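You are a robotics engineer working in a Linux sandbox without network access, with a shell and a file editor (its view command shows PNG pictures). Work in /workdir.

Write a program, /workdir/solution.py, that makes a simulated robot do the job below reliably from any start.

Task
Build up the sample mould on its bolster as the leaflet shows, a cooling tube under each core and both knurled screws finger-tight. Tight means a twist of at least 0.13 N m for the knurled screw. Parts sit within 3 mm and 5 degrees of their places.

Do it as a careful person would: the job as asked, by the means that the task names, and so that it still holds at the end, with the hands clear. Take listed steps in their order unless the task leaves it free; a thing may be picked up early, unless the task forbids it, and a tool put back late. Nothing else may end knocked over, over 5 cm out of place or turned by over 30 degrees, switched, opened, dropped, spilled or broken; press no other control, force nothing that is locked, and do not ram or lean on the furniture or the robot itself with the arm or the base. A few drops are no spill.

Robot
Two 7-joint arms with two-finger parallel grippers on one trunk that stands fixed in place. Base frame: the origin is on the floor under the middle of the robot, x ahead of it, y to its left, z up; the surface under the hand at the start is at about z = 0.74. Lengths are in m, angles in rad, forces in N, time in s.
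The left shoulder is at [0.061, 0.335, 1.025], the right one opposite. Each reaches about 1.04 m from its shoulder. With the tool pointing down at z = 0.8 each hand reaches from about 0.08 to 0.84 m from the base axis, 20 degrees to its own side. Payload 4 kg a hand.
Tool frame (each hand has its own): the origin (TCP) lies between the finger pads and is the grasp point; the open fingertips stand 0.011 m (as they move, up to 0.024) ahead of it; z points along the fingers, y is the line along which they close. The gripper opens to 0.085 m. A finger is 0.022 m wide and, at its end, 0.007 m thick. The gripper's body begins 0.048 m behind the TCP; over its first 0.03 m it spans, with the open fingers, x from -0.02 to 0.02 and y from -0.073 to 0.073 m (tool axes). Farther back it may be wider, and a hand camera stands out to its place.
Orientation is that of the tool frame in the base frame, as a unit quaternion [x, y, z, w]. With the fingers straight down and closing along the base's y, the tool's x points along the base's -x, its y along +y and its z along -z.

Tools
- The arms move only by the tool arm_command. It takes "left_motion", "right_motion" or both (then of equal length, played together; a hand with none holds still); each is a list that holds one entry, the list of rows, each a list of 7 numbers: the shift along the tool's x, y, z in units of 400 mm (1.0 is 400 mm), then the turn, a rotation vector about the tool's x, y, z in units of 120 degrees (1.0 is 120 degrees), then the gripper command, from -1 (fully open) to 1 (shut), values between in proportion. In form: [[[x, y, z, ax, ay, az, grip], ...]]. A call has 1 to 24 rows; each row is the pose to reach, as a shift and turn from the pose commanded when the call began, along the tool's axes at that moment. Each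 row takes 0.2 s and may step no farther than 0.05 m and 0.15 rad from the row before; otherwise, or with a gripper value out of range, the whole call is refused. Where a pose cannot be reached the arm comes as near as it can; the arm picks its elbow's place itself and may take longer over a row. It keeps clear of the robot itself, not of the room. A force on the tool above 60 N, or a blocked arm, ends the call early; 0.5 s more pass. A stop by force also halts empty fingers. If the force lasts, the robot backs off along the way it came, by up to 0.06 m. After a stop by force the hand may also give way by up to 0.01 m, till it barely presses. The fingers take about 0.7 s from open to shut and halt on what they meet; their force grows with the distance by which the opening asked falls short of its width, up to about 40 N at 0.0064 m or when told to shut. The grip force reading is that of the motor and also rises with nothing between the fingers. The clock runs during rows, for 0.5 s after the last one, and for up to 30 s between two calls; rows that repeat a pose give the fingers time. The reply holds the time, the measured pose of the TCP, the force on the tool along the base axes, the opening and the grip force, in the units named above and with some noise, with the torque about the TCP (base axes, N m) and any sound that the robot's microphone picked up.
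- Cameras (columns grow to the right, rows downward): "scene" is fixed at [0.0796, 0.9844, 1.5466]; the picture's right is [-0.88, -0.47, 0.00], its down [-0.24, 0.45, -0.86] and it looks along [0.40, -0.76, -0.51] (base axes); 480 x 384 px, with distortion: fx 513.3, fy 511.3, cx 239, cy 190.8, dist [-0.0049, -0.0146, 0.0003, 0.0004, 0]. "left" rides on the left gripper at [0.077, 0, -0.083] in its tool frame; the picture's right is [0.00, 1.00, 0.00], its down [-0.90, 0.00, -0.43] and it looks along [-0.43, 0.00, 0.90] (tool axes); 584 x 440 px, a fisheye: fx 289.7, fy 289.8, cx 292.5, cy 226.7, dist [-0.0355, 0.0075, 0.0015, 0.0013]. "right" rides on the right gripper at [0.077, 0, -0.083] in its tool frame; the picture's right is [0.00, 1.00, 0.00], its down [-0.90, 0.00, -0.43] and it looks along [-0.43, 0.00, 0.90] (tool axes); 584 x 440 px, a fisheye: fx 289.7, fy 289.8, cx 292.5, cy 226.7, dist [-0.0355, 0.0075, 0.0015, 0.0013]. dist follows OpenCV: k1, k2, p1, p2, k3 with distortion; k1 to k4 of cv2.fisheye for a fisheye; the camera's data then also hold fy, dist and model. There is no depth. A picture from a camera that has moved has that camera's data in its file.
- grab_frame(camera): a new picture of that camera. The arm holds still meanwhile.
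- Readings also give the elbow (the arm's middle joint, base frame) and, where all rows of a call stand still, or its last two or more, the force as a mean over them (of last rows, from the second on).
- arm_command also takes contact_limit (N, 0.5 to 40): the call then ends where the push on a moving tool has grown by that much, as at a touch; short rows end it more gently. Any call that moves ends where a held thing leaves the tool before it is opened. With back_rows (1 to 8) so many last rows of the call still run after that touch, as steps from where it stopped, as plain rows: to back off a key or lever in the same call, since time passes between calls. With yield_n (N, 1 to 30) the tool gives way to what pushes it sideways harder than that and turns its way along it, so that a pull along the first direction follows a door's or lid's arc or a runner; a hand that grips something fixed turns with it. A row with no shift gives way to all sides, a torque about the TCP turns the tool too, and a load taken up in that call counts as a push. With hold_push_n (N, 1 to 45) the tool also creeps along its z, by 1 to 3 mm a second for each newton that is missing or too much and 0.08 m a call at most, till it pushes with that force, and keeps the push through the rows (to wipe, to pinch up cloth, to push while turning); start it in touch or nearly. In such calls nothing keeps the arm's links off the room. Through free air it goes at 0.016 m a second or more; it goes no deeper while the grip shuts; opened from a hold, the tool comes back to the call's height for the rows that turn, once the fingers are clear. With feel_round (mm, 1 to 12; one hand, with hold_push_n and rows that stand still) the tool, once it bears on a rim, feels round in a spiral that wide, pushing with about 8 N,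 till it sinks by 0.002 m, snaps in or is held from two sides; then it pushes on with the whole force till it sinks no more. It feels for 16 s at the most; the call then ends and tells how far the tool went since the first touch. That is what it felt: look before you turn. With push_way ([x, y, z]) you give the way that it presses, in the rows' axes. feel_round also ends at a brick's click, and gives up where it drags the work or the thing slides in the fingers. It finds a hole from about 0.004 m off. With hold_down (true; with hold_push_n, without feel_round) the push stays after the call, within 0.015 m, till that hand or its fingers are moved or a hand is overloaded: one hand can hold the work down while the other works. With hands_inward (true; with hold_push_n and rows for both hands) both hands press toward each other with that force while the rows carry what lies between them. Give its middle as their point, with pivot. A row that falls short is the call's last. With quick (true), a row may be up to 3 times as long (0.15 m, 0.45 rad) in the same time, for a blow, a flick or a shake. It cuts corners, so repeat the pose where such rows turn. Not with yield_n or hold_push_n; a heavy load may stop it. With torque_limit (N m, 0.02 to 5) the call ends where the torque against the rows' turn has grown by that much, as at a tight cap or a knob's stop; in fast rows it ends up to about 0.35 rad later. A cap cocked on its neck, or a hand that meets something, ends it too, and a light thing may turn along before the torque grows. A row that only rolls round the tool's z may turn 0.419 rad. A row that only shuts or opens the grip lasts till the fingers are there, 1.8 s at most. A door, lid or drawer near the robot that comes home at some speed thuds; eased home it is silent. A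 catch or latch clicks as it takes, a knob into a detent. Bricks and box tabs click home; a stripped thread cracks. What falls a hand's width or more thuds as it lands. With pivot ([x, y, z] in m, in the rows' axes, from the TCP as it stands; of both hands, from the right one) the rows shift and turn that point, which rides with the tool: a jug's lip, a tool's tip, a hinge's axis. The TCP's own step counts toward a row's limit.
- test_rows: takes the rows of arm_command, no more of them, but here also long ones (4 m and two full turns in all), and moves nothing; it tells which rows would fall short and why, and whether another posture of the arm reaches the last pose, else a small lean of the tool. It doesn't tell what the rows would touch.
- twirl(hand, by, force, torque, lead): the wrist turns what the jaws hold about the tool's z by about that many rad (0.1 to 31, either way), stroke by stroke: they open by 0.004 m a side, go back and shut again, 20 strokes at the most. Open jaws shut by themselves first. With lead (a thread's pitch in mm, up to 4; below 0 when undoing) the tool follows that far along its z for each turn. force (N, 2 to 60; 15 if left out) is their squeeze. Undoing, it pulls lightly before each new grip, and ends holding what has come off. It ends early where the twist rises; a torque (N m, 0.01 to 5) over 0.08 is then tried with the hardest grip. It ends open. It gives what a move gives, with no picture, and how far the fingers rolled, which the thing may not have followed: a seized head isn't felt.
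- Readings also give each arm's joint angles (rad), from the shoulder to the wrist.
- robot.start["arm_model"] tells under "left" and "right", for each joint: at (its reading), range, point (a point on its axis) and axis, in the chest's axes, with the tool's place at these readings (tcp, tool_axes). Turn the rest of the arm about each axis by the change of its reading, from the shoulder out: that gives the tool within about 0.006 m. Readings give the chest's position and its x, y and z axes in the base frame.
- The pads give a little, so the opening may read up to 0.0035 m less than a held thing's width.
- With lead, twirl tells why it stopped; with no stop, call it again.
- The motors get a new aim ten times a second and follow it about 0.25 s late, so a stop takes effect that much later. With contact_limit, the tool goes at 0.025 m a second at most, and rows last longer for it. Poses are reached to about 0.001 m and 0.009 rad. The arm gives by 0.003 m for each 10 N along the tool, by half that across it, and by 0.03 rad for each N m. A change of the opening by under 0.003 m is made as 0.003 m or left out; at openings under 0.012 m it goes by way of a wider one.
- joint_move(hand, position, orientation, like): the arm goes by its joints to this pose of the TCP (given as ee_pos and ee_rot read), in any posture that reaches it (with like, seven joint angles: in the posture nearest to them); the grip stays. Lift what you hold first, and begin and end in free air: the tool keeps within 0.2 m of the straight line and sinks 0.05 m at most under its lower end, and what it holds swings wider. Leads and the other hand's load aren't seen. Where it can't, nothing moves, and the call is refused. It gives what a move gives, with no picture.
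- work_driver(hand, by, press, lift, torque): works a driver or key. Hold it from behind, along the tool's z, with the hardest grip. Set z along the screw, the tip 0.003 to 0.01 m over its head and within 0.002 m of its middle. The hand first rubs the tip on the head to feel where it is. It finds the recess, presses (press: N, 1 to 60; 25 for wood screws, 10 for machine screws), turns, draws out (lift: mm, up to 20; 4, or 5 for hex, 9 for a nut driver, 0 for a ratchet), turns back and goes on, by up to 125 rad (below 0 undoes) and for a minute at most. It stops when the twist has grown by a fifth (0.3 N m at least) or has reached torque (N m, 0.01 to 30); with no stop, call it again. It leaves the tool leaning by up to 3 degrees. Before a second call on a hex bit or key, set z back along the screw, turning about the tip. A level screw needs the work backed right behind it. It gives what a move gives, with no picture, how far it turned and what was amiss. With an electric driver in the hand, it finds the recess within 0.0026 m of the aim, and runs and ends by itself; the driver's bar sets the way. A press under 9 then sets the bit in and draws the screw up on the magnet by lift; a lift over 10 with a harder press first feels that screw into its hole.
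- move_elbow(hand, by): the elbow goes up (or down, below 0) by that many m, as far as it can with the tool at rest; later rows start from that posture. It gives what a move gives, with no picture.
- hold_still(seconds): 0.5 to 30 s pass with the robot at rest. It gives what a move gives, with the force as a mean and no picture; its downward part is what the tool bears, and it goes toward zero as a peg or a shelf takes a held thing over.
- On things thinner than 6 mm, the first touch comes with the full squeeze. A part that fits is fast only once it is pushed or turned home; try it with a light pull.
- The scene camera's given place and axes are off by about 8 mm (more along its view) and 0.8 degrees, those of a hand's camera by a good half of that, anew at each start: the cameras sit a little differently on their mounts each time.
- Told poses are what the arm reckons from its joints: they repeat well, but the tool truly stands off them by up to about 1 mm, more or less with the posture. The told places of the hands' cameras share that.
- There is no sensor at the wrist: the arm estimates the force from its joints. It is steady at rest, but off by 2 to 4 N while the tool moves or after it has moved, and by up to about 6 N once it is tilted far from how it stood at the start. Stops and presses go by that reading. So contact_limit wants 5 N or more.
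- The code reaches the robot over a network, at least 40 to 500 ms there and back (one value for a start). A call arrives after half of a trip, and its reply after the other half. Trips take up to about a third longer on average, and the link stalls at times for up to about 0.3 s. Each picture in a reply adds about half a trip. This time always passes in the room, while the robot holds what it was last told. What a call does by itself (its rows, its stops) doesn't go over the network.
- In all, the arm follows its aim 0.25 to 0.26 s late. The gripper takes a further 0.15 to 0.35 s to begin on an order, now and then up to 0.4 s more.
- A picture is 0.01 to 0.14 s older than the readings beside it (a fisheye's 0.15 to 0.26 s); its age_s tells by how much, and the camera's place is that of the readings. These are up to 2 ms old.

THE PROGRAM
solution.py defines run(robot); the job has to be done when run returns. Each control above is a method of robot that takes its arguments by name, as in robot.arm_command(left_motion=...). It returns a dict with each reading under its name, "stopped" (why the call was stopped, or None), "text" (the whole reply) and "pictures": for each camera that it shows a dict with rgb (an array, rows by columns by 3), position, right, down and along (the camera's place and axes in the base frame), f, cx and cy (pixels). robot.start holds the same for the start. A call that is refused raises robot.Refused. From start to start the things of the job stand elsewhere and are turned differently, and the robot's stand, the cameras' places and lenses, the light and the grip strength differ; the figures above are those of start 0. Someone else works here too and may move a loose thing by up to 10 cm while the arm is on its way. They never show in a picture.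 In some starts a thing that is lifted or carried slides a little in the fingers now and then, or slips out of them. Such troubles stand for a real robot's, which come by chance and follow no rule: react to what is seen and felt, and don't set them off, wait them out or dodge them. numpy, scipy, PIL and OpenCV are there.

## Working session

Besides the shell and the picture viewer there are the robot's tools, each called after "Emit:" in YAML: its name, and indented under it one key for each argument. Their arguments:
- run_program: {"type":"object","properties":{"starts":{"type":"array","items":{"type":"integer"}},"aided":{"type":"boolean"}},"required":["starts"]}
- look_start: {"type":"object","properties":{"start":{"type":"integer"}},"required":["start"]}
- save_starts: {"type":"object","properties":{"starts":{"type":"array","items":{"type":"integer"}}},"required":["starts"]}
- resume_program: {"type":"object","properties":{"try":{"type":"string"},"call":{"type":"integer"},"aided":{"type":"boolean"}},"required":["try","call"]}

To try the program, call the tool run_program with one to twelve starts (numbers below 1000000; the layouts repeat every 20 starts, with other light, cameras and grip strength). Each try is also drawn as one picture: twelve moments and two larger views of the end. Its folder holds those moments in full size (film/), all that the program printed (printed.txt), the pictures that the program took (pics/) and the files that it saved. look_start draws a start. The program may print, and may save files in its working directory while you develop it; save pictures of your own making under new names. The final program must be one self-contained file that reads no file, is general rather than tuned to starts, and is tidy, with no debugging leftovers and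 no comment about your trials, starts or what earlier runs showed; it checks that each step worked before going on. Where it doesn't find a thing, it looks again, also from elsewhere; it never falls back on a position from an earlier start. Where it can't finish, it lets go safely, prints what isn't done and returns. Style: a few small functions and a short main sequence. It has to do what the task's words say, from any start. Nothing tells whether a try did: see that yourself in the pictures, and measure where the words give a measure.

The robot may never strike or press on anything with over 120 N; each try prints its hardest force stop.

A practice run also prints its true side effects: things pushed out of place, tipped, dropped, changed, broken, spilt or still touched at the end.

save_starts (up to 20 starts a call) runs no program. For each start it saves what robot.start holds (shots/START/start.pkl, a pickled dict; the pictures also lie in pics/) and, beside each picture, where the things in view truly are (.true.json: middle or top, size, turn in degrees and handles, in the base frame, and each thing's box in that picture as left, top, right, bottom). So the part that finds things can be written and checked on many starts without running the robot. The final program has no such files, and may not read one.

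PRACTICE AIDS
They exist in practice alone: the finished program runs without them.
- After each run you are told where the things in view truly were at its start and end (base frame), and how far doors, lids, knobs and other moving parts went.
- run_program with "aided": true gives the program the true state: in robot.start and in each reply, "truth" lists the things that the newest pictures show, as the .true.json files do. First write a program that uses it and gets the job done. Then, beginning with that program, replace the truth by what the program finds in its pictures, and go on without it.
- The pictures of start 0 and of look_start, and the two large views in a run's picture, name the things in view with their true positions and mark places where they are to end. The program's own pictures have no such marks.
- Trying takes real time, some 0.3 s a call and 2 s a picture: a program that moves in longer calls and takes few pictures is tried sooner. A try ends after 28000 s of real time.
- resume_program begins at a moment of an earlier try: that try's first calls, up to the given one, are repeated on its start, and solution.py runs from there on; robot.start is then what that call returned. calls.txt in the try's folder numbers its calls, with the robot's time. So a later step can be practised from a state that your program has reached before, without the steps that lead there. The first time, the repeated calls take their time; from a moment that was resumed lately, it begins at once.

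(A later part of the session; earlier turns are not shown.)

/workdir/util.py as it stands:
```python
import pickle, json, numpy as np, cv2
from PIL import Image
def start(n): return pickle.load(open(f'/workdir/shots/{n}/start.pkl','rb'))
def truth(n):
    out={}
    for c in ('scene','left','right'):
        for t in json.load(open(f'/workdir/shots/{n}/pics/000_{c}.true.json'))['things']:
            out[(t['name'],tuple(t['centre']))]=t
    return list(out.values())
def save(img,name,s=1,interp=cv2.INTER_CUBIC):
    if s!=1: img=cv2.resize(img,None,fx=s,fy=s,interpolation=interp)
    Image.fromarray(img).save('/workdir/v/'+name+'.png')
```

View /workdir/v/s0scene.png

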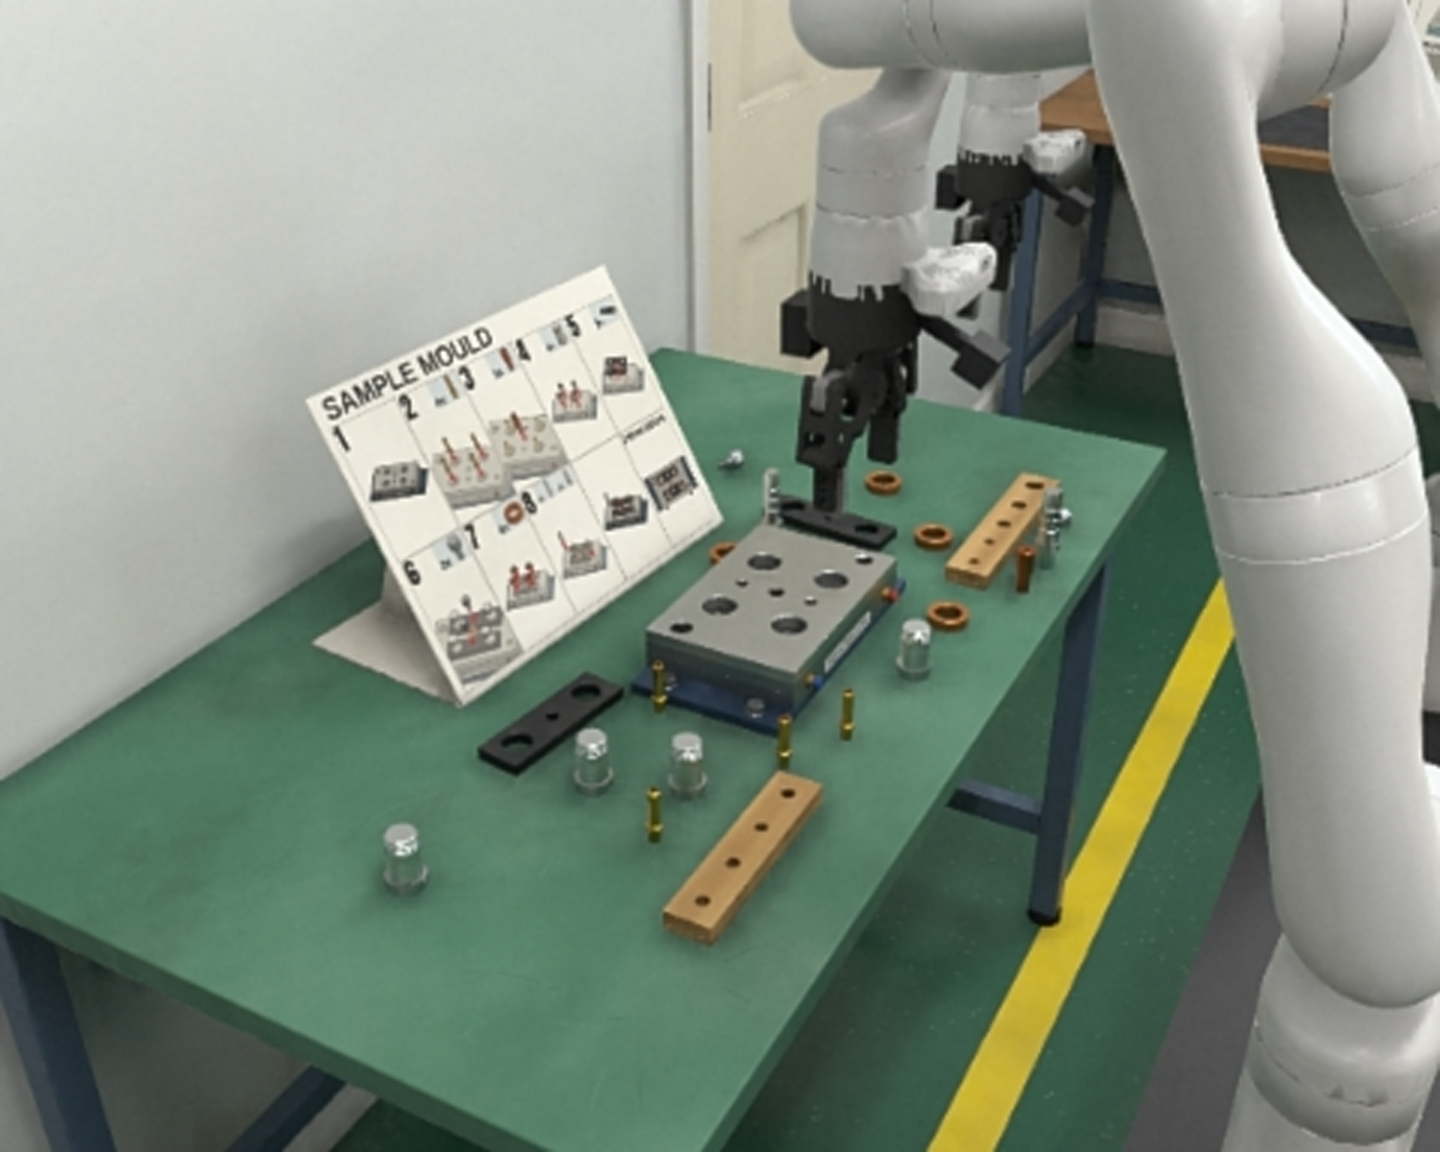

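View /workdir/v/s0left.png

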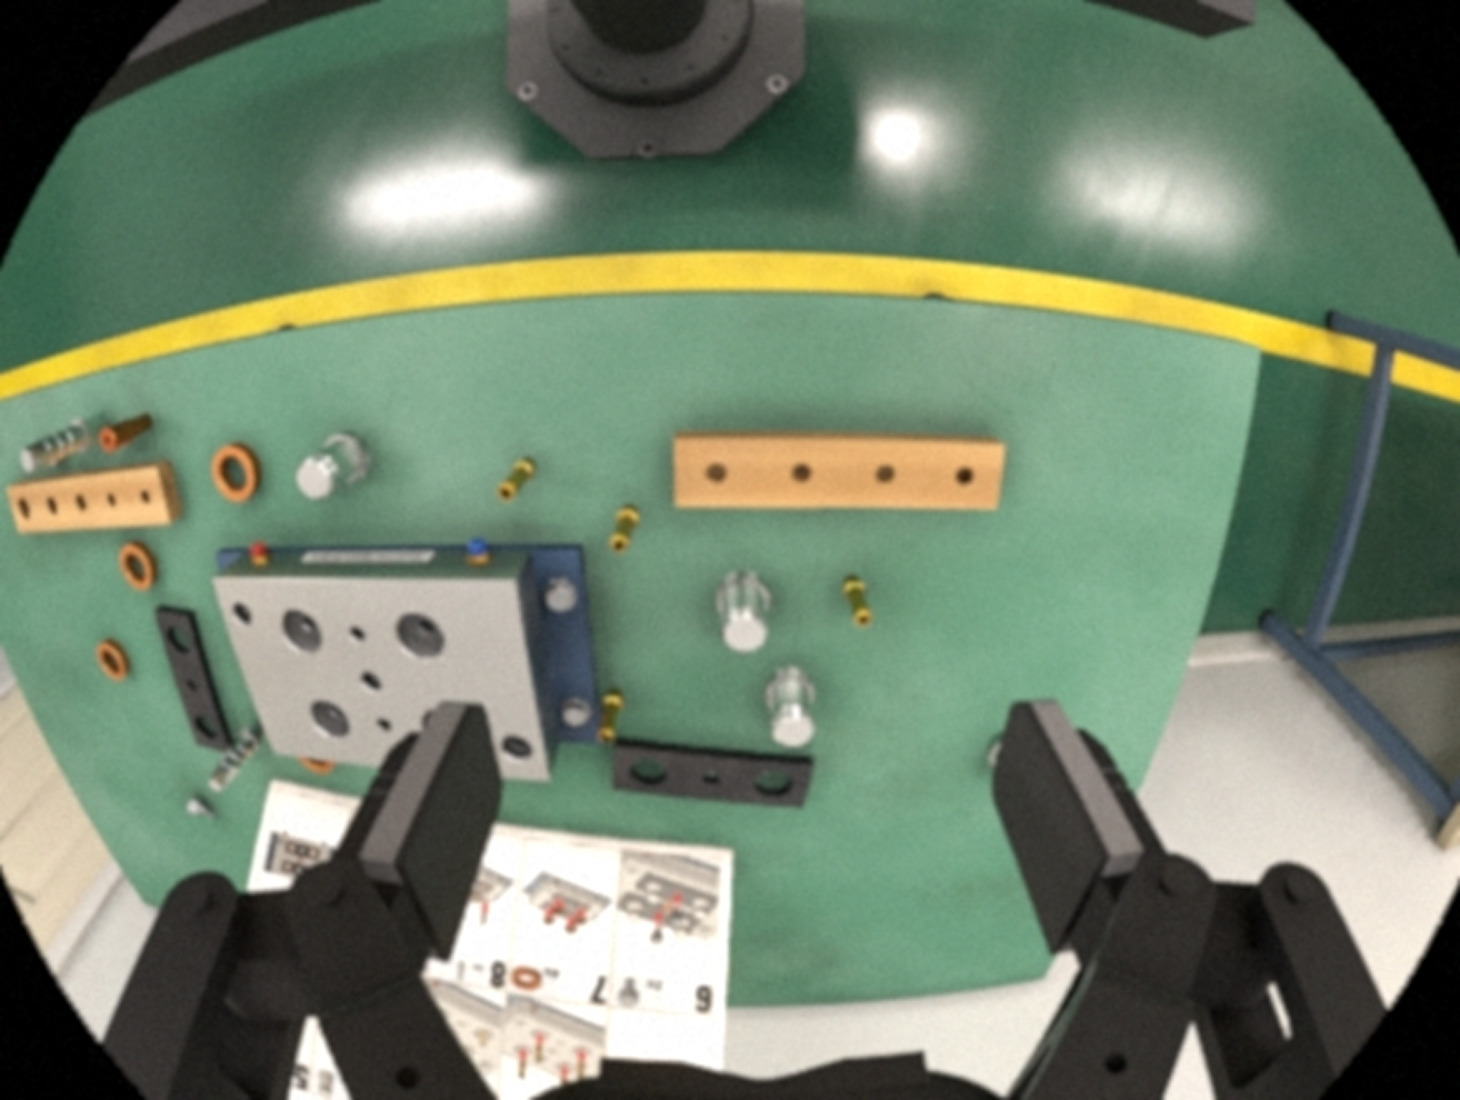

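View /workdir/v/s0right.png

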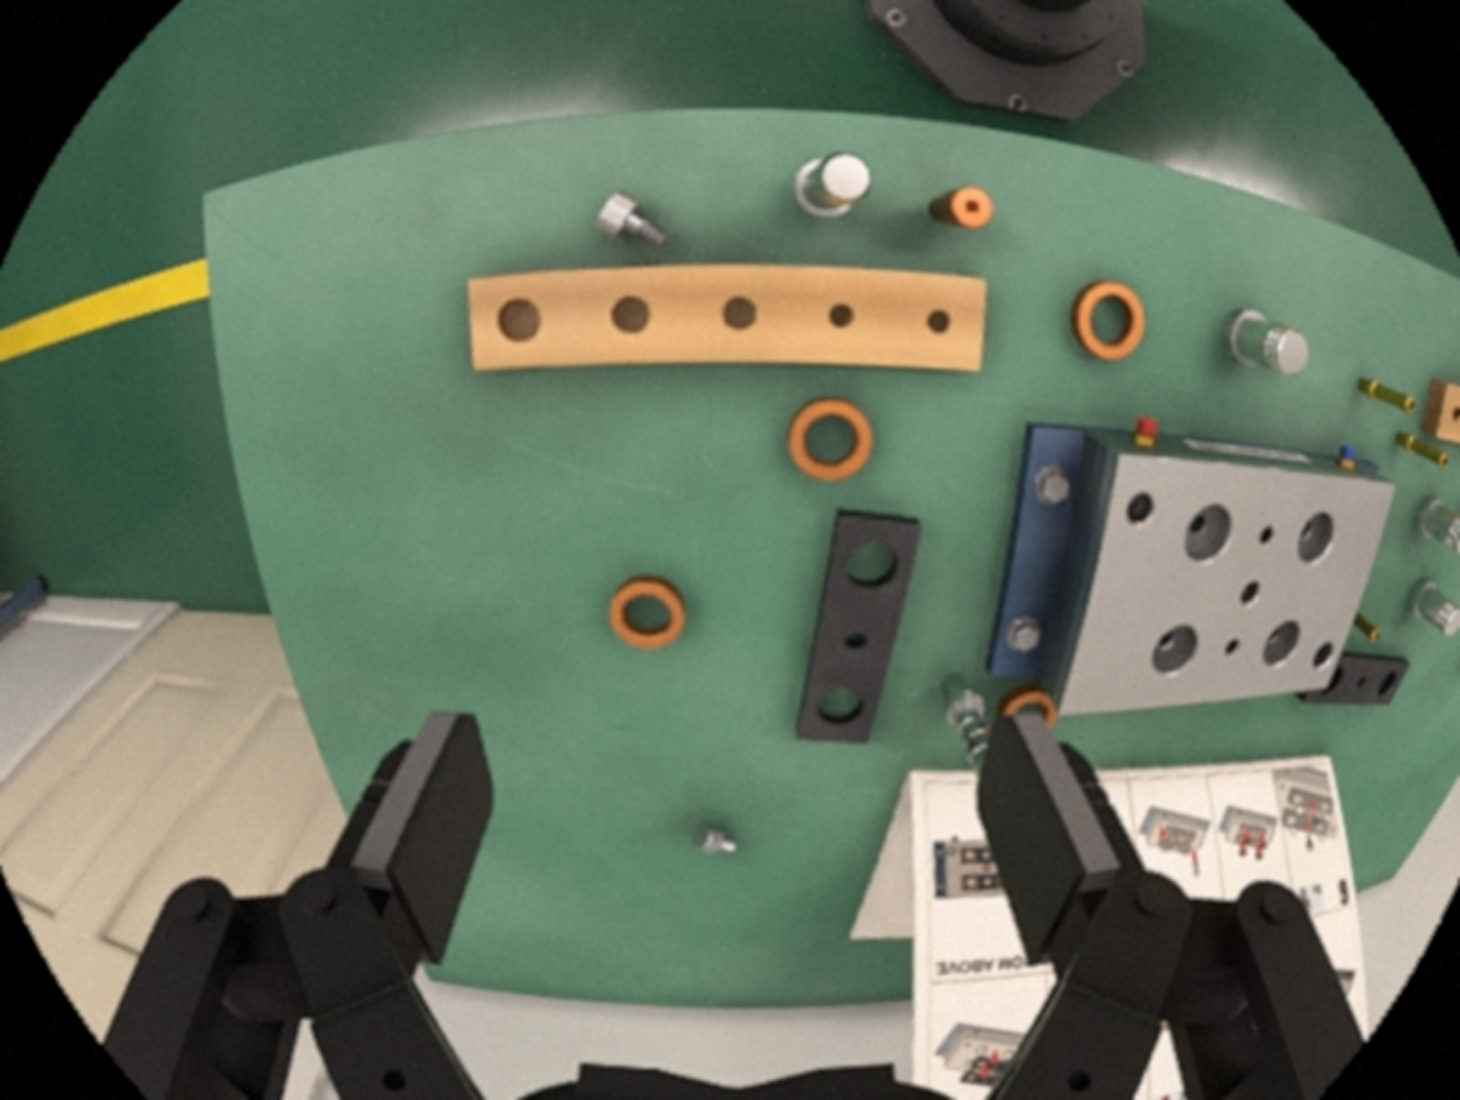

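```bash
cd /workdir; python3 -c "
from util import *
for k in range(0,20,4):
    rows=[]
    for n in range(k,k+4):
        s=start(n)
        a=cv2.resize(s['pictures']['scene']['rgb'],(550,440))
        r=np.hstack([a,s['pictures']['left']['rgb'][::-1,::-1],s['pictures']['right']['rgb'][::-1,::-1]]).copy()
        cv2.putText(r,str(n),(5,30),0,1,(255,0,0),2)
        rows.append(r)
        print(n,s['left_ee_pos'],s['left_ee_rot'],s['right_ee_pos'],s['right_ee_rot'],s['chest position'], s['pictures']['scene']['position'])
    save(np.vstack(rows),'all%d'%k)
"
```

```text
0 [0.4445, 0.1198, 1.0644] [0.0, 1.0, 0.0, 0.0] [0.5411, -0.4156, 1.0072] [-0.001, 1.0, 0.0, 0.001] [-0.0001, -0.0, 1.0249] [0.0796 0.9844 1.5466]
1 [0.4243, 0.1765, 1.0832] [0.001, 1.0, -0.001, 0.0] [0.5202, -0.1557, 1.0092] [-0.001, 1.0, 0.002, 0.0] [0.0001, 0.0, 1.0247] [ 0.2756 -0.6931  1.6734]
2 [0.3747, 0.0331, 1.0152] [0.0, 1.0, 0.0, 0.0] [0.5376, -0.3808, 1.0244] [-0.001, 1.0, 0.0, 0.001] [0.0002, 0.0, 1.0249] [ 0.1305 -1.5593  1.9058]
3 [0.4449, 0.114, 1.0884] [0.0, 1.0, 0.0, 0.0] [0.4746, -0.2651, 1.0174] [0.0, 1.0, 0.0, 0.001] [-0.0001, -0.0, 1.0246] [-0.2486  1.1774  1.7724]
4 [0.3765, 0.0004, 1.0065] [0.0, 1.0, 0.0, 0.0] [0.5261, -0.3932, 1.0082] [-0.002, 1.0, 0.0, 0.0] [0.0, -0.0002, 1.0249] [ 0.2684 -1.3859  1.1917]
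5 [0.469, 0.2735, 1.0948] [0.0, 1.0, 0.0, 0.0] [0.5271, -0.1308, 1.0191] [-0.001, 1.0, 0.0, 0.0] [0.0, -0.0001, 1.0248] [0.145  0.1043 1.8621]
6 [0.4087, 0.2095, 1.1033] [0.001, 1.0, 0.0, -0.001] [0.4455, -0.1163, 1.0588] [0.0, 1.0, 0.0, 0.001] [0.0001, -0.0, 1.0247] [0.119  0.8072 1.4067]
7 [0.4885, 0.2401, 1.0448] [-0.001, 1.0, -0.001, 0.001] [0.416, -0.1974, 1.0851] [0.001, 1.0, 0.0, 0.002] [-0.0001, -0.0001, 1.0249] [ 0.1932 -1.0494  1.8556]
8 [0.4904, 0.3137, 1.0829] [-0.001, 1.0, -0.001, 0.0] [0.3756, -0.0248, 1.0594] [-0.002, 1.0, 0.001, 0.0] [-0.0001, 0.0, 1.0248] [0.3031 0.9411 1.519 ]
9 [0.5383, 0.0764, 1.0481] [-0.001, 1.0, 0.0, 0.001] [0.4675, -0.3553, 1.0351] [-0.001, 1.0, 0.0, 0.0] [-0.0001, 0.0, 1.0249] [-0.0716 -0.6681  1.5665]
10 [0.4877, 0.2397, 1.0602] [0.001, 1.0, 0.001, -0.001] [0.4322, -0.1596, 1.0765] [0.0, 1.0, 0.0, 0.001] [0.0001, -0.0, 1.0248] [ 0.2296 -0.6937  1.6225]
11 [0.4401, 0.1335, 1.0726] [-0.001, 1.0, 0.0, 0.0] [0.5008, -0.2121, 0.9986] [0.0, 1.0, 0.0, 0.001] [0.0, 0.0, 1.0247] [ 0.4419 -0.8078  1.5914]
12 [0.4996, 0.2135, 1.0335] [0.0, 1.0, 0.0, 0.0] [0.5199, -0.1569, 1.0004] [-0.002, 1.0, 0.002, 0.0] [0.0, -0.0002, 1.0248] [ 0.1034 -0.9908  1.6532]
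13 [0.5053, 0.2008, 1.0106] [0.001, 1.0, 0.0, 0.0] [0.5268, -0.1323, 1.0168] [-0.001, 1.0, 0.001, 0.0] [-0.0002, -0.0, 1.025] [-0.1343  0.8172  2.2865]
14 [0.4997, 0.2148, 1.0154] [-0.001, 1.0, 0.0, 0.0] [0.4384, -0.1364, 1.0933] [-0.001, 1.0, 0.001, 0.0] [-0.0, 0.0001, 1.025] [ 0.1295 -0.0338  1.8717]
15 [0.4853, 0.2439, 1.0751] [0.0, 1.0, 0.0, 0.001] [0.4874, -0.2425, 1.0403] [-0.001, 1.0, 0.0, 0.001] [0.0001, 0.0001, 1.0247] [ 0.082  -0.8175  1.4687]
16 [0.4192, 0.1895, 1.095] [-0.001, 1.0, 0.0, 0.001] [0.4871, -0.2429, 1.0518] [0.001, 1.0, 0.001, 0.002] [0.0, -0.0001, 1.0249] [ 0.0696 -0.1616  1.8127]
17 [0.4921, 0.2314, 1.0347] [-0.001, 1.0, 0.0, 0.001] [0.4353, -0.1466, 1.0909] [-0.001, 1.0, -0.001, 0.0] [-0.0, 0.0, 1.0247] [0.3391 0.6883 1.7067]
18 [0.4998, 0.2136, 1.0203] [-0.001, 1.0, 0.0, 0.0] [0.4781, -0.2587, 0.9994] [-0.001, 1.0, 0.0, 0.001] [0.0, -0.0001, 1.0249] [ 0.2423 -0.8766  1.4313]
19 [0.4199, 0.1867, 1.0666] [0.0, 1.0, 0.0, 0.0] [0.4915, -0.2316, 1.0536] [0.001, 1.0, -0.001, 0.001] [-0.0001, 0.0, 1.0249] [ 0.0393 -0.3737  1.6723]
```

View /workdir/v/all0.png

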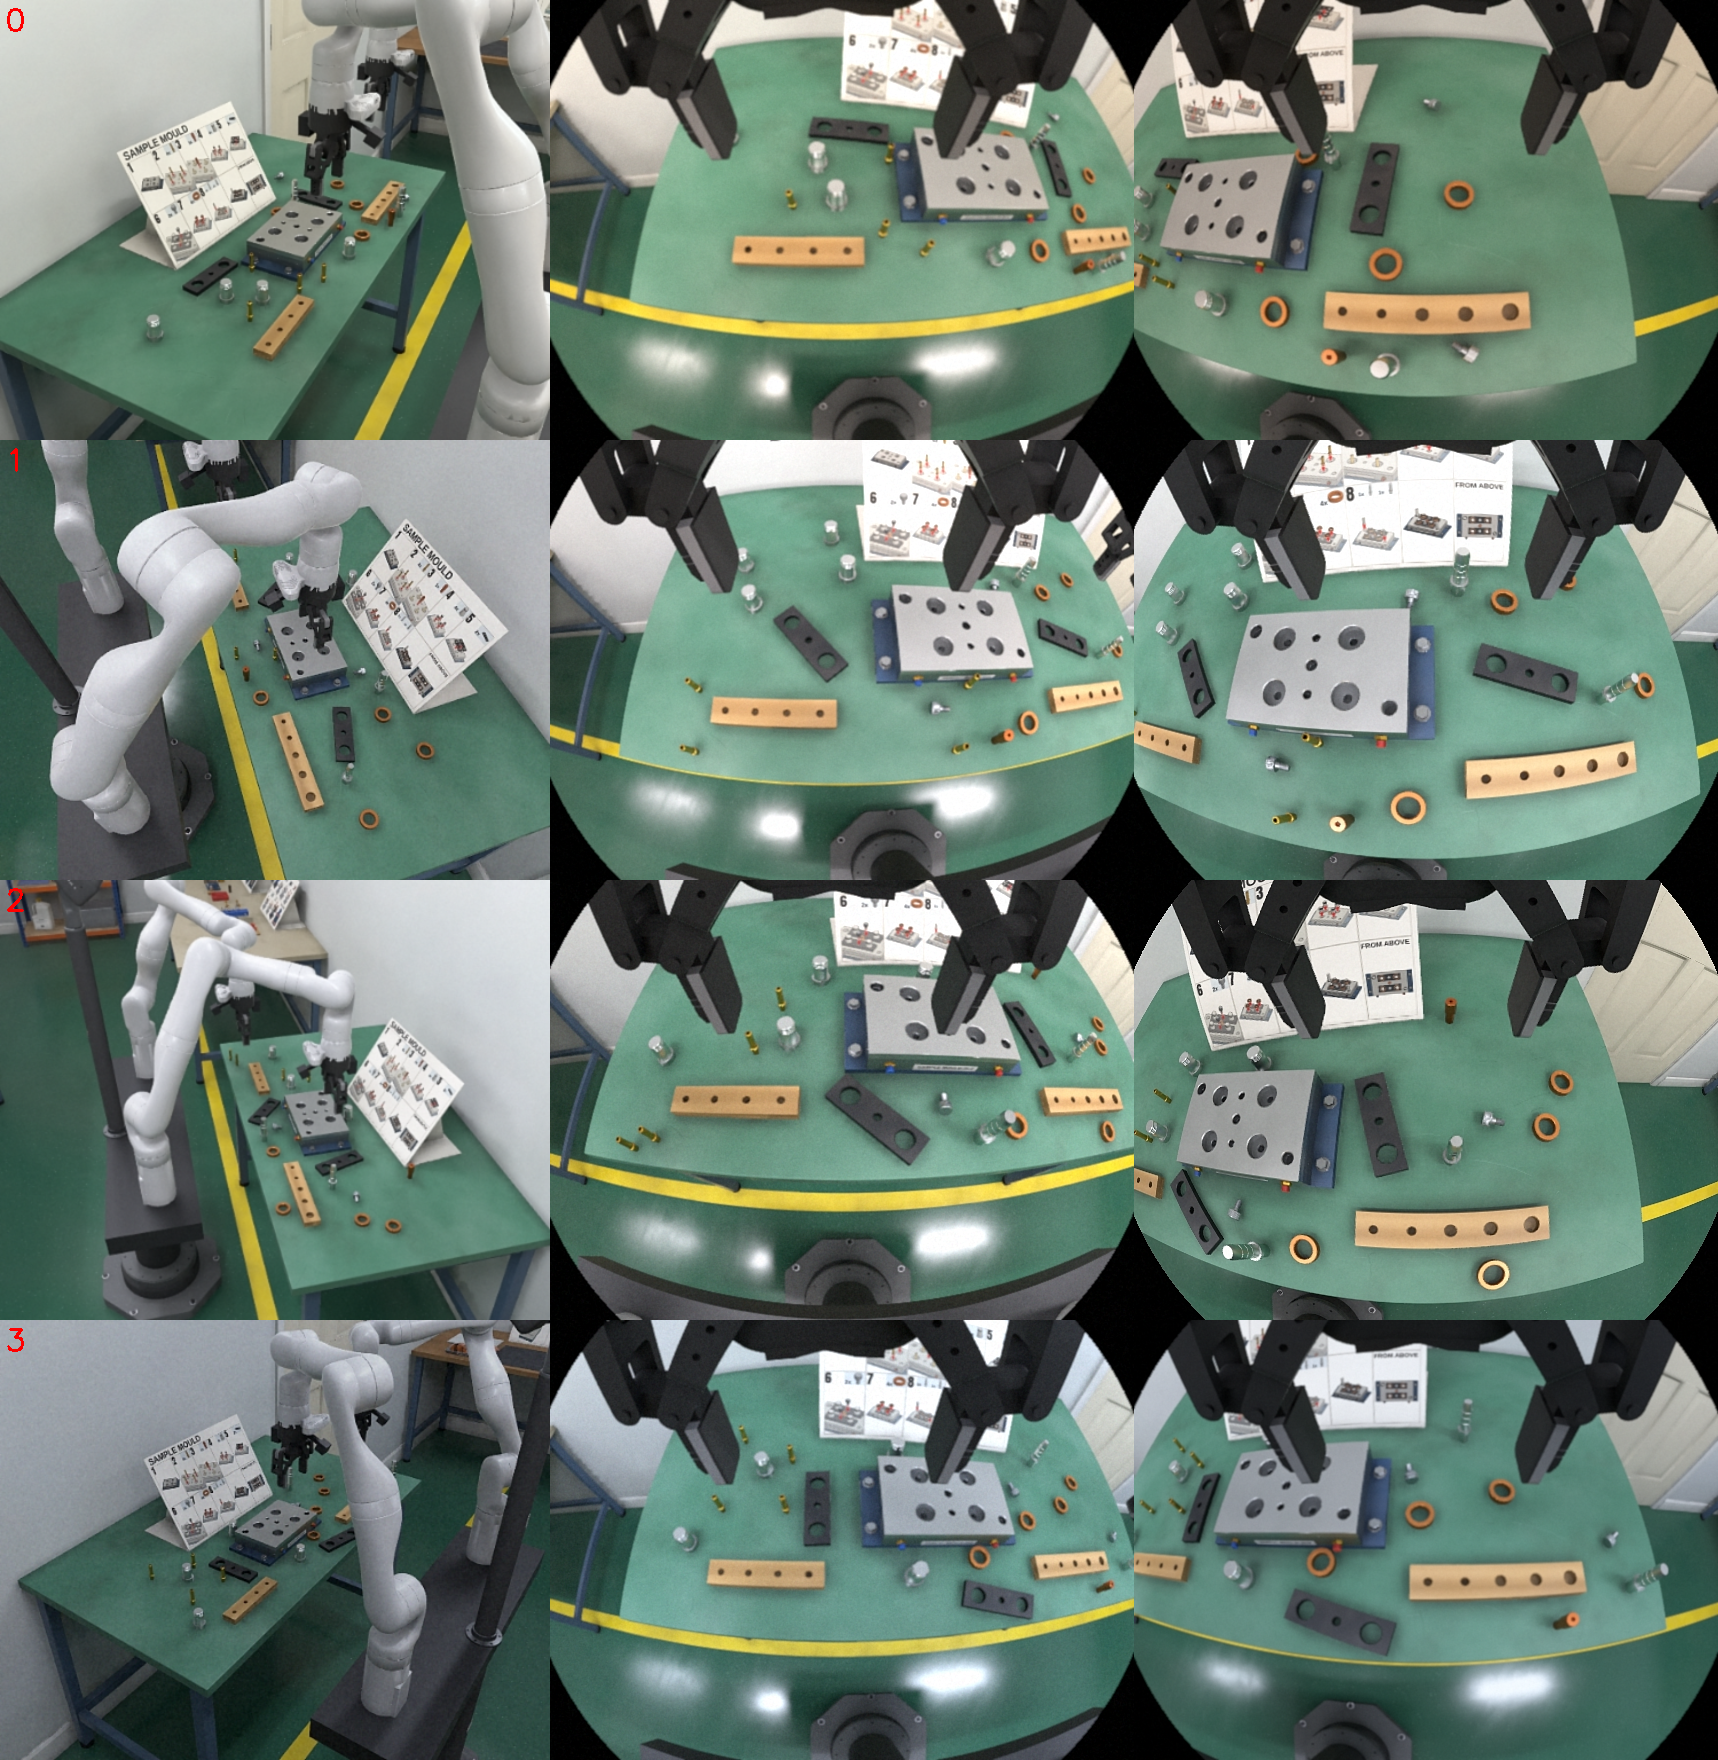

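View /workdir/v/all4.png

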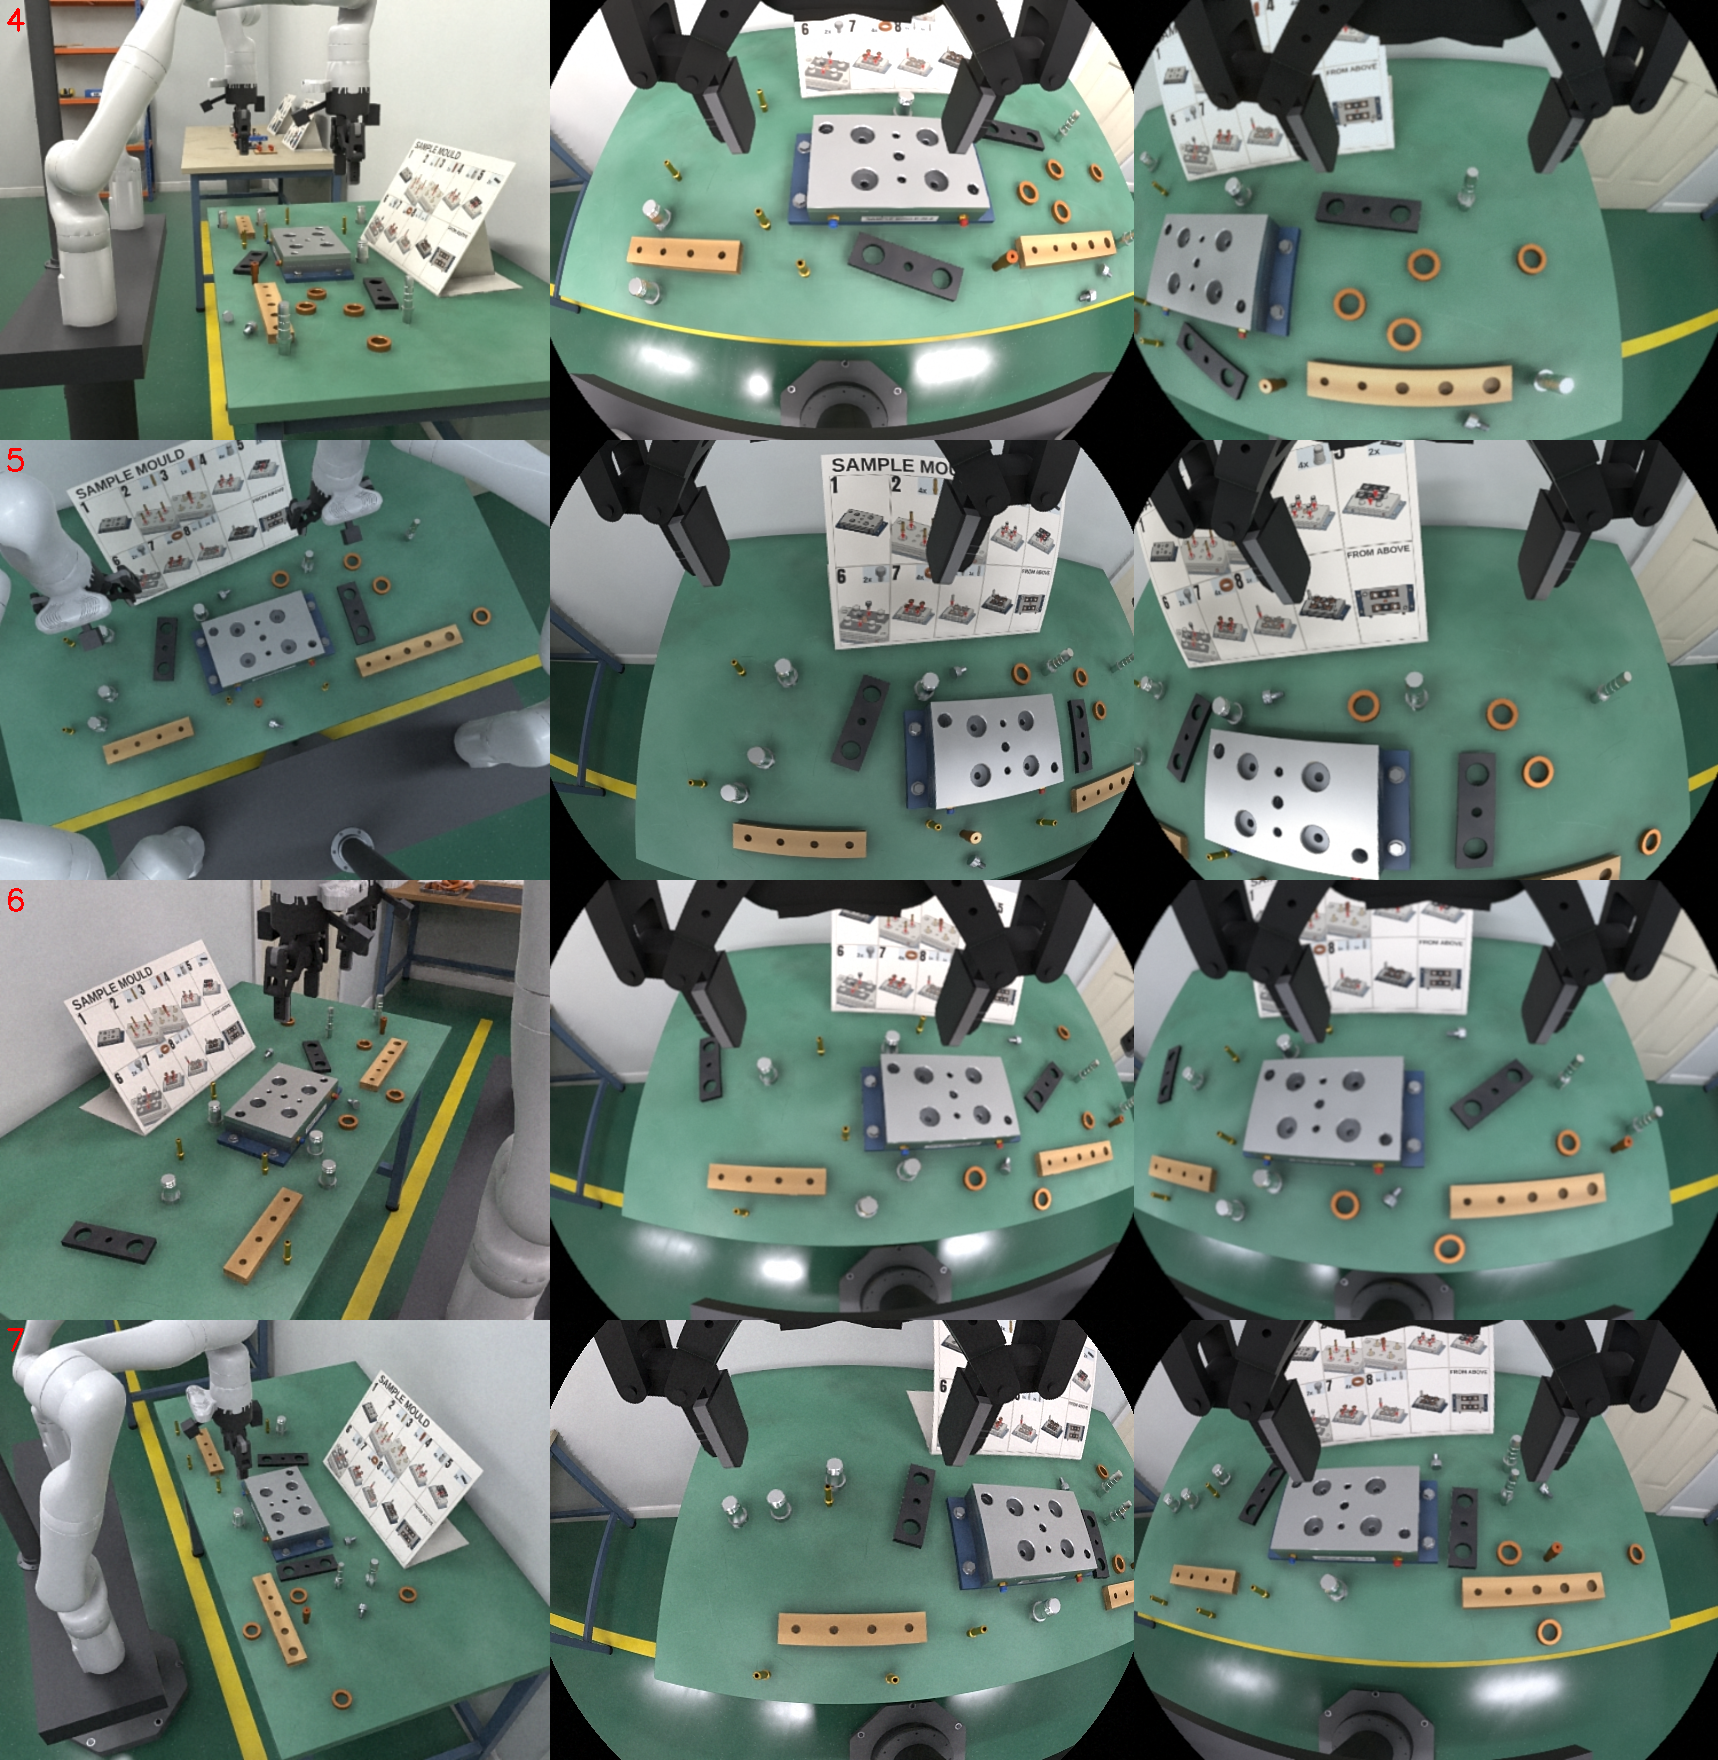

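```bash
cd /workdir; cat > base.py <<'E'
import numpy as np, cv2, pickle, time
from scipy.spatial.transform import Rotation as Rot
DOWN=np.array([[-1.,0,0],[0,1,0],[0,0,-1]])
def Rz(a): return Rot.from_rotvec([0,0,a]).as_matrix()
def Ry(a): return Rot.from_rotvec([0,a,0]).as_matrix()
def Rx(a): return Rot.from_rotvec([a,0,0]).as_matrix()
class Hand:
    def __init__(s,robot,name):
        s.robot=robot; s.name=name; s.grip=-1.; s.read(robot.start)
    def read(s,r):
        s.r=r; s.p=np.array(r[s.name+'_ee_pos']); s.R=Rot.from_quat(r[s.name+'_ee_rot']).as_matrix()
        s.w=r[s.name+'_grip_width']; s.f=np.array(r[s.name+'_force']); s.q=np.array(r[s.name+'_joint angles'])
        return r
    def move(s,p=None,R=None,width=None,step=0.045,turn=0.14,extra=0,**kw):
        if width is not None: s.grip=1-2*width/0.085
        p=s.p if p is None else np.array(p,float); R=s.R if R is None else R
        while True:
            d=s.R.T@(p-s.p); v=Rot.from_matrix(s.R.T@R).as_rotvec()
            n=max(1,int(np.ceil(max(np.linalg.norm(d)/step,np.linalg.norm(v)/turn))))
            rows=[[*(d*k/n/0.4),*(v*k/n/np.radians(120)),s.grip] for k in range(1,n+1)]
            rows+=[rows[-1]]*extra
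            r=s.read(s.robot.arm_command(**{s.name+'_motion':[[list(map(float,x)) for x in rows[:24]]]},**kw))
            if n<=24 or r['stopped']: return r
    def look(s):
        r=s.robot.grab_frame(camera=s.name)
        return r
E
cat > e1.py <<'E'
def run(robot):
    L=Hand(robot,'left'); R=Hand(robot,'right')
    r=L.move([0.4,0.35,1.05],DOWN); print(r['text'],r.keys(),r['pictures'].keys())
    shots=[]
    def snap(h):
        r=h.look(); shots.append(r); print(h.p,h.q)
        return r
    for y in (0.0,-0.07,-0.14,-0.21):
        for x,z in ((0.72,0.98),(0.68,0.88)):
            r=R.move([x,y,z],Ry(-0.45)@DOWN); 
            print(r['stopped']); r=snap(R)
    print(r['text'],r.keys())
    R.move([0.6,-0.12,0.95],DOWN)
    for p in ([0.62,-0.12,0.9],[0.66,-0.12,0.86],[0.6,-0.08,0.84],[0.66,-0.16,0.84]):
        R.move(p,DOWN); snap(R)
    pickle.dump(shots,open('shots.pkl','wb'))
E
cat base.py e1.py > solution.py
```

```text
(no output)
```

Emit:
run_program:
  starts: [0]
  aided: true

```text
start 0: the program ran to its end; ended at 34 s after 26 calls; force stops 0; side effects: none; picture: runs/002_start0/film.png
truly, at the start (base frame, m): brass cooling tube middle [0.571, 0.192, 0.765], turned 74.0 degrees; mould core middle [0.651, 0.156, 0.766], turned 110.0 degrees; bronze stripper ring middle [0.654, -0.462, 0.746], turned 179.0 degrees; brass cooling tube middle [0.524, 0.056, 0.765], turned 148.0 degrees; mould core middle [0.481, -0.128, 0.766], turned 72.0 degrees; bronze stripper ring middle [0.485, -0.226, 0.746], turned -172.0 degrees; brass cooling tube middle [0.657, 0.037, 0.765], turned -143.0 degrees; mould core middle [0.712, 0.326, 0.766], turned -85.0 degrees; bronze stripper ring middle [0.557, -0.369, 0.746], turned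 2.0 degrees; brass cooling tube middle [0.494, -0.004, 0.765], turned 128.0 degrees; mould core middle [0.58, 0.124, 0.766], turned -144.0 degrees; bronze stripper ring middle [0.729, -0.23, 0.746], turned 88.0 degrees; keeper bar middle [0.727, 0.102, 0.746], turned -97.0 degrees; keeper bar middle [0.669, -0.348, 0.746], turned -6.0 degrees; copper sprue puller middle [0.441, -0.318, 0.764], turned -69.0 degrees; thick guide pillar middle [0.437, -0.378, 0.784], turned -44.0 degrees
truly, at the end (base frame, m): brass cooling tube middle [0.571, 0.192, 0.765], turned 74.0 degrees; mould core middle [0.651, 0.156, 0.766], turned 110.0 degrees; bronze stripper ring middle [0.654, -0.462, 0.746], turned 179.0 degrees; brass cooling tube middle [0.524, 0.056, 0.765], turned 148.0 degrees; mould core middle [0.481, -0.128, 0.766], turned 72.0 degrees; bronze stripper ring middle [0.485, -0.226, 0.746], turned -172.0 degrees; brass cooling tube middle [0.657, 0.037, 0.765], turned -143.0 degrees; mould core middle [0.712, 0.326, 0.766], turned -85.0 degrees; bronze stripper ring middle [0.557, -0.369, 0.746], turned 2.0 degrees; brass cooling tube middle [0.494, -0.004, 0.765], turned 128.0 degrees; mould core middle [0.58, 0.124, 0.766], turned -144.0 degrees; bronze stripper ring middle [0.729, -0.23, 0.746], turned 88.0 degrees; keeper bar middle [0.727, 0.102, 0.746], turned -97.0 degrees; keeper bar middle [0.669, -0.348, 0.746], turned -6.0 degrees; copper sprue puller middle [0.441, -0.318, 0.764], turned -69.0 degrees; thick guide pillar middle [0.437, -0.378, 0.784], turned -44.0 degrees
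t: 2.4
left_ee_pos: [0.3996, 0.3497, 1.0498]
left_ee_rot: [0.0, 1.0, 0.0, 0.001]
left_force: [0.3, -1.4, 0.7]
left_moment: [0.39, -0.08, 0.04]
left_grip_width: 0.0851
left_gripper_force: 0.0
left_joint angles: [-0.826, 0.162, -0.88, 1.733, 0.129, 1.304, 3.058]
left_elbow: [0.0971, 0.3821, 1.4408]
right_ee_pos: [0.541, -0.4159, 1.0072]
right_ee_rot: [-0.001, 1.0, 0.0, 0.001]
right_force: [0.2, -0.2, -0.3]
right_moment: [0.23, 0.08, -0.03]
right_grip_width: 0.0851
right_gripper_force: 0.0
right_joint angles: [0.377, 0.572, 0.951, 1.414, -0.466, 1.391, -2.559]
right_elbow: [0.279, -0.2519, 1.376]
left joints allow a turn about the tool's z of: [0.0, -6.109]
chest position: [-0.0001, -0.0, 1.0249]
chest axes: [[1.0, 0.0, 0.0], [0.0, 1.0, 0.0], [0.0, 0.0, 1.0]] dict_keys(['stopped', 'text', 't', 'left_ee_pos', 'left_ee_rot', 'left_force', 'left_moment', 'left_grip_width', 'left_gripper_force', 'left_joint angles', 'left_elbow', 'right_ee_pos', 'right_ee_rot', 'right_force', 'right_moment', 'right_grip_width', 'right_gripper_force', 'right_joint angles', 'right_elbow', "left joints allow a turn about the tool's z of", 'chest position', 'chest axes', 'truth', 'pictures']) dict_keys([])
None
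[ 0.7094 -0.0239  0.9812] [ 0.986  1.281  1.897  1.007 -1.524  1.576 -3.063]
None
[ 0.6801 -0.0009  0.8809] [ 1.138  1.457  1.871  1.267 -1.613  1.443 -3.   ]
None
[ 0.7204 -0.0693  0.9794] [ 0.96   1.292  1.911  1.112 -1.55   1.555 -2.936]
None
[ 0.6798 -0.0695  0.8794] [ 1.101  1.447  1.859  1.431 -1.639  1.445 -2.794]
None
[ 0.7204 -0.1398  0.9796] [ 0.906  1.272  1.901  1.244 -1.559  1.559 -2.747]
None
[ 0.6811 -0.1414  0.8809] [ 1.023  1.419  1.84   1.543 -1.658  1.461 -2.599]
None
[ 0.7194 -0.2093  0.9808] [ 0.826  1.255  1.894  1.332 -1.571  1.574 -2.581]
None
[ 0.6804 -0.2104  0.8793] [ 0.935  1.403  1.826  1.634 -1.681  1.468 -2.417]
taken dict_keys(['stopped', 'text', 'taken', 'truth', 'pictures'])
[ 0.6204 -0.1201  0.8999] [ 0.881  1.234  1.627  1.15  -1.285  1.754 -2.834]
[ 0.6595 -0.1193  0.8595] [ 0.785  1.306  1.576  0.995 -1.347  1.723 -2.911]
[ 0.6004 -0.0799  0.8401] [ 0.983  1.328  1.611  1.244 -1.354  1.681 -2.861]
[ 0.66   -0.1602  0.8399] [ 0.757  1.332  1.581  1.087 -1.363  1.695 -2.798]
```

```bash
cd /workdir; ls -R runs/002_start0 | head -80; cat runs/002_start0/calls.txt | cut -c1-200| head -10; python3 -c "
from util import *
S=pickle.load(open('runs/002_start0/shots.pkl','rb')) 
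print(S[0]['truth'][:2])
im=[s['pictures']['right']['rgb'][::-1,::-1] for s in S]
save(np.vstack([np.hstack(im[i:i+3]) for i in range(0,12,3)]),'a')
"
```

```text
runs/002_start0:
calls.txt
film
film.png
pics
printed.txt
shots.pkl
solution.py

runs/002_start0/film:
00_0s.png
01_6s.png
02_6s.png
03_13s.png
04_13s.png
05_19s.png
06_19s.png
07_26s.png
08_26s.png
09_31s.png
10_31s.png
11_34s.png

runs/002_start0/pics:
000_left.json
000_left.png
000_right.json
000_right.png
000_scene.json
000_scene.png
004_right.json
004_right.png
006_right.json
006_right.png
008_right.json
008_right.png
011_right.json
011_right.png
013_right.json
013_right.png
016_right.json
016_right.png
018_right.json
018_right.png
020_right.json
020_right.png
024_right.json
024_right.png
026_right.json
026_right.png
029_right.json
029_right.png
031_right.json
031_right.png
1 2.4 s arm_command
2 6.3 s arm_command
3 6.8 s grab_frame
4 8.5 s arm_command
5 8.9 s grab_frame
6 10.7 s arm_command
7 11.0 s grab_frame
8 12.7 s arm_command
9 13.1 s grab_frame
10 15.6 s arm_command
[{'name': 'brass cooling tube', 'centre': [0.571, 0.192, 0.765], 'size': [0.013, 0.013, 0.05], 'yaw': 74.0, 'tilt': 0, 'foot_top_z': [0.74, 0.79]}, {'name': 'mould core', 'centre': [0.651, 0.156, 0.766], 'size': [0.032, 0.032, 0.051], 'yaw': 110.0, 'tilt': 0, 'foot_top_z': [0.74, 0.791]}]
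```

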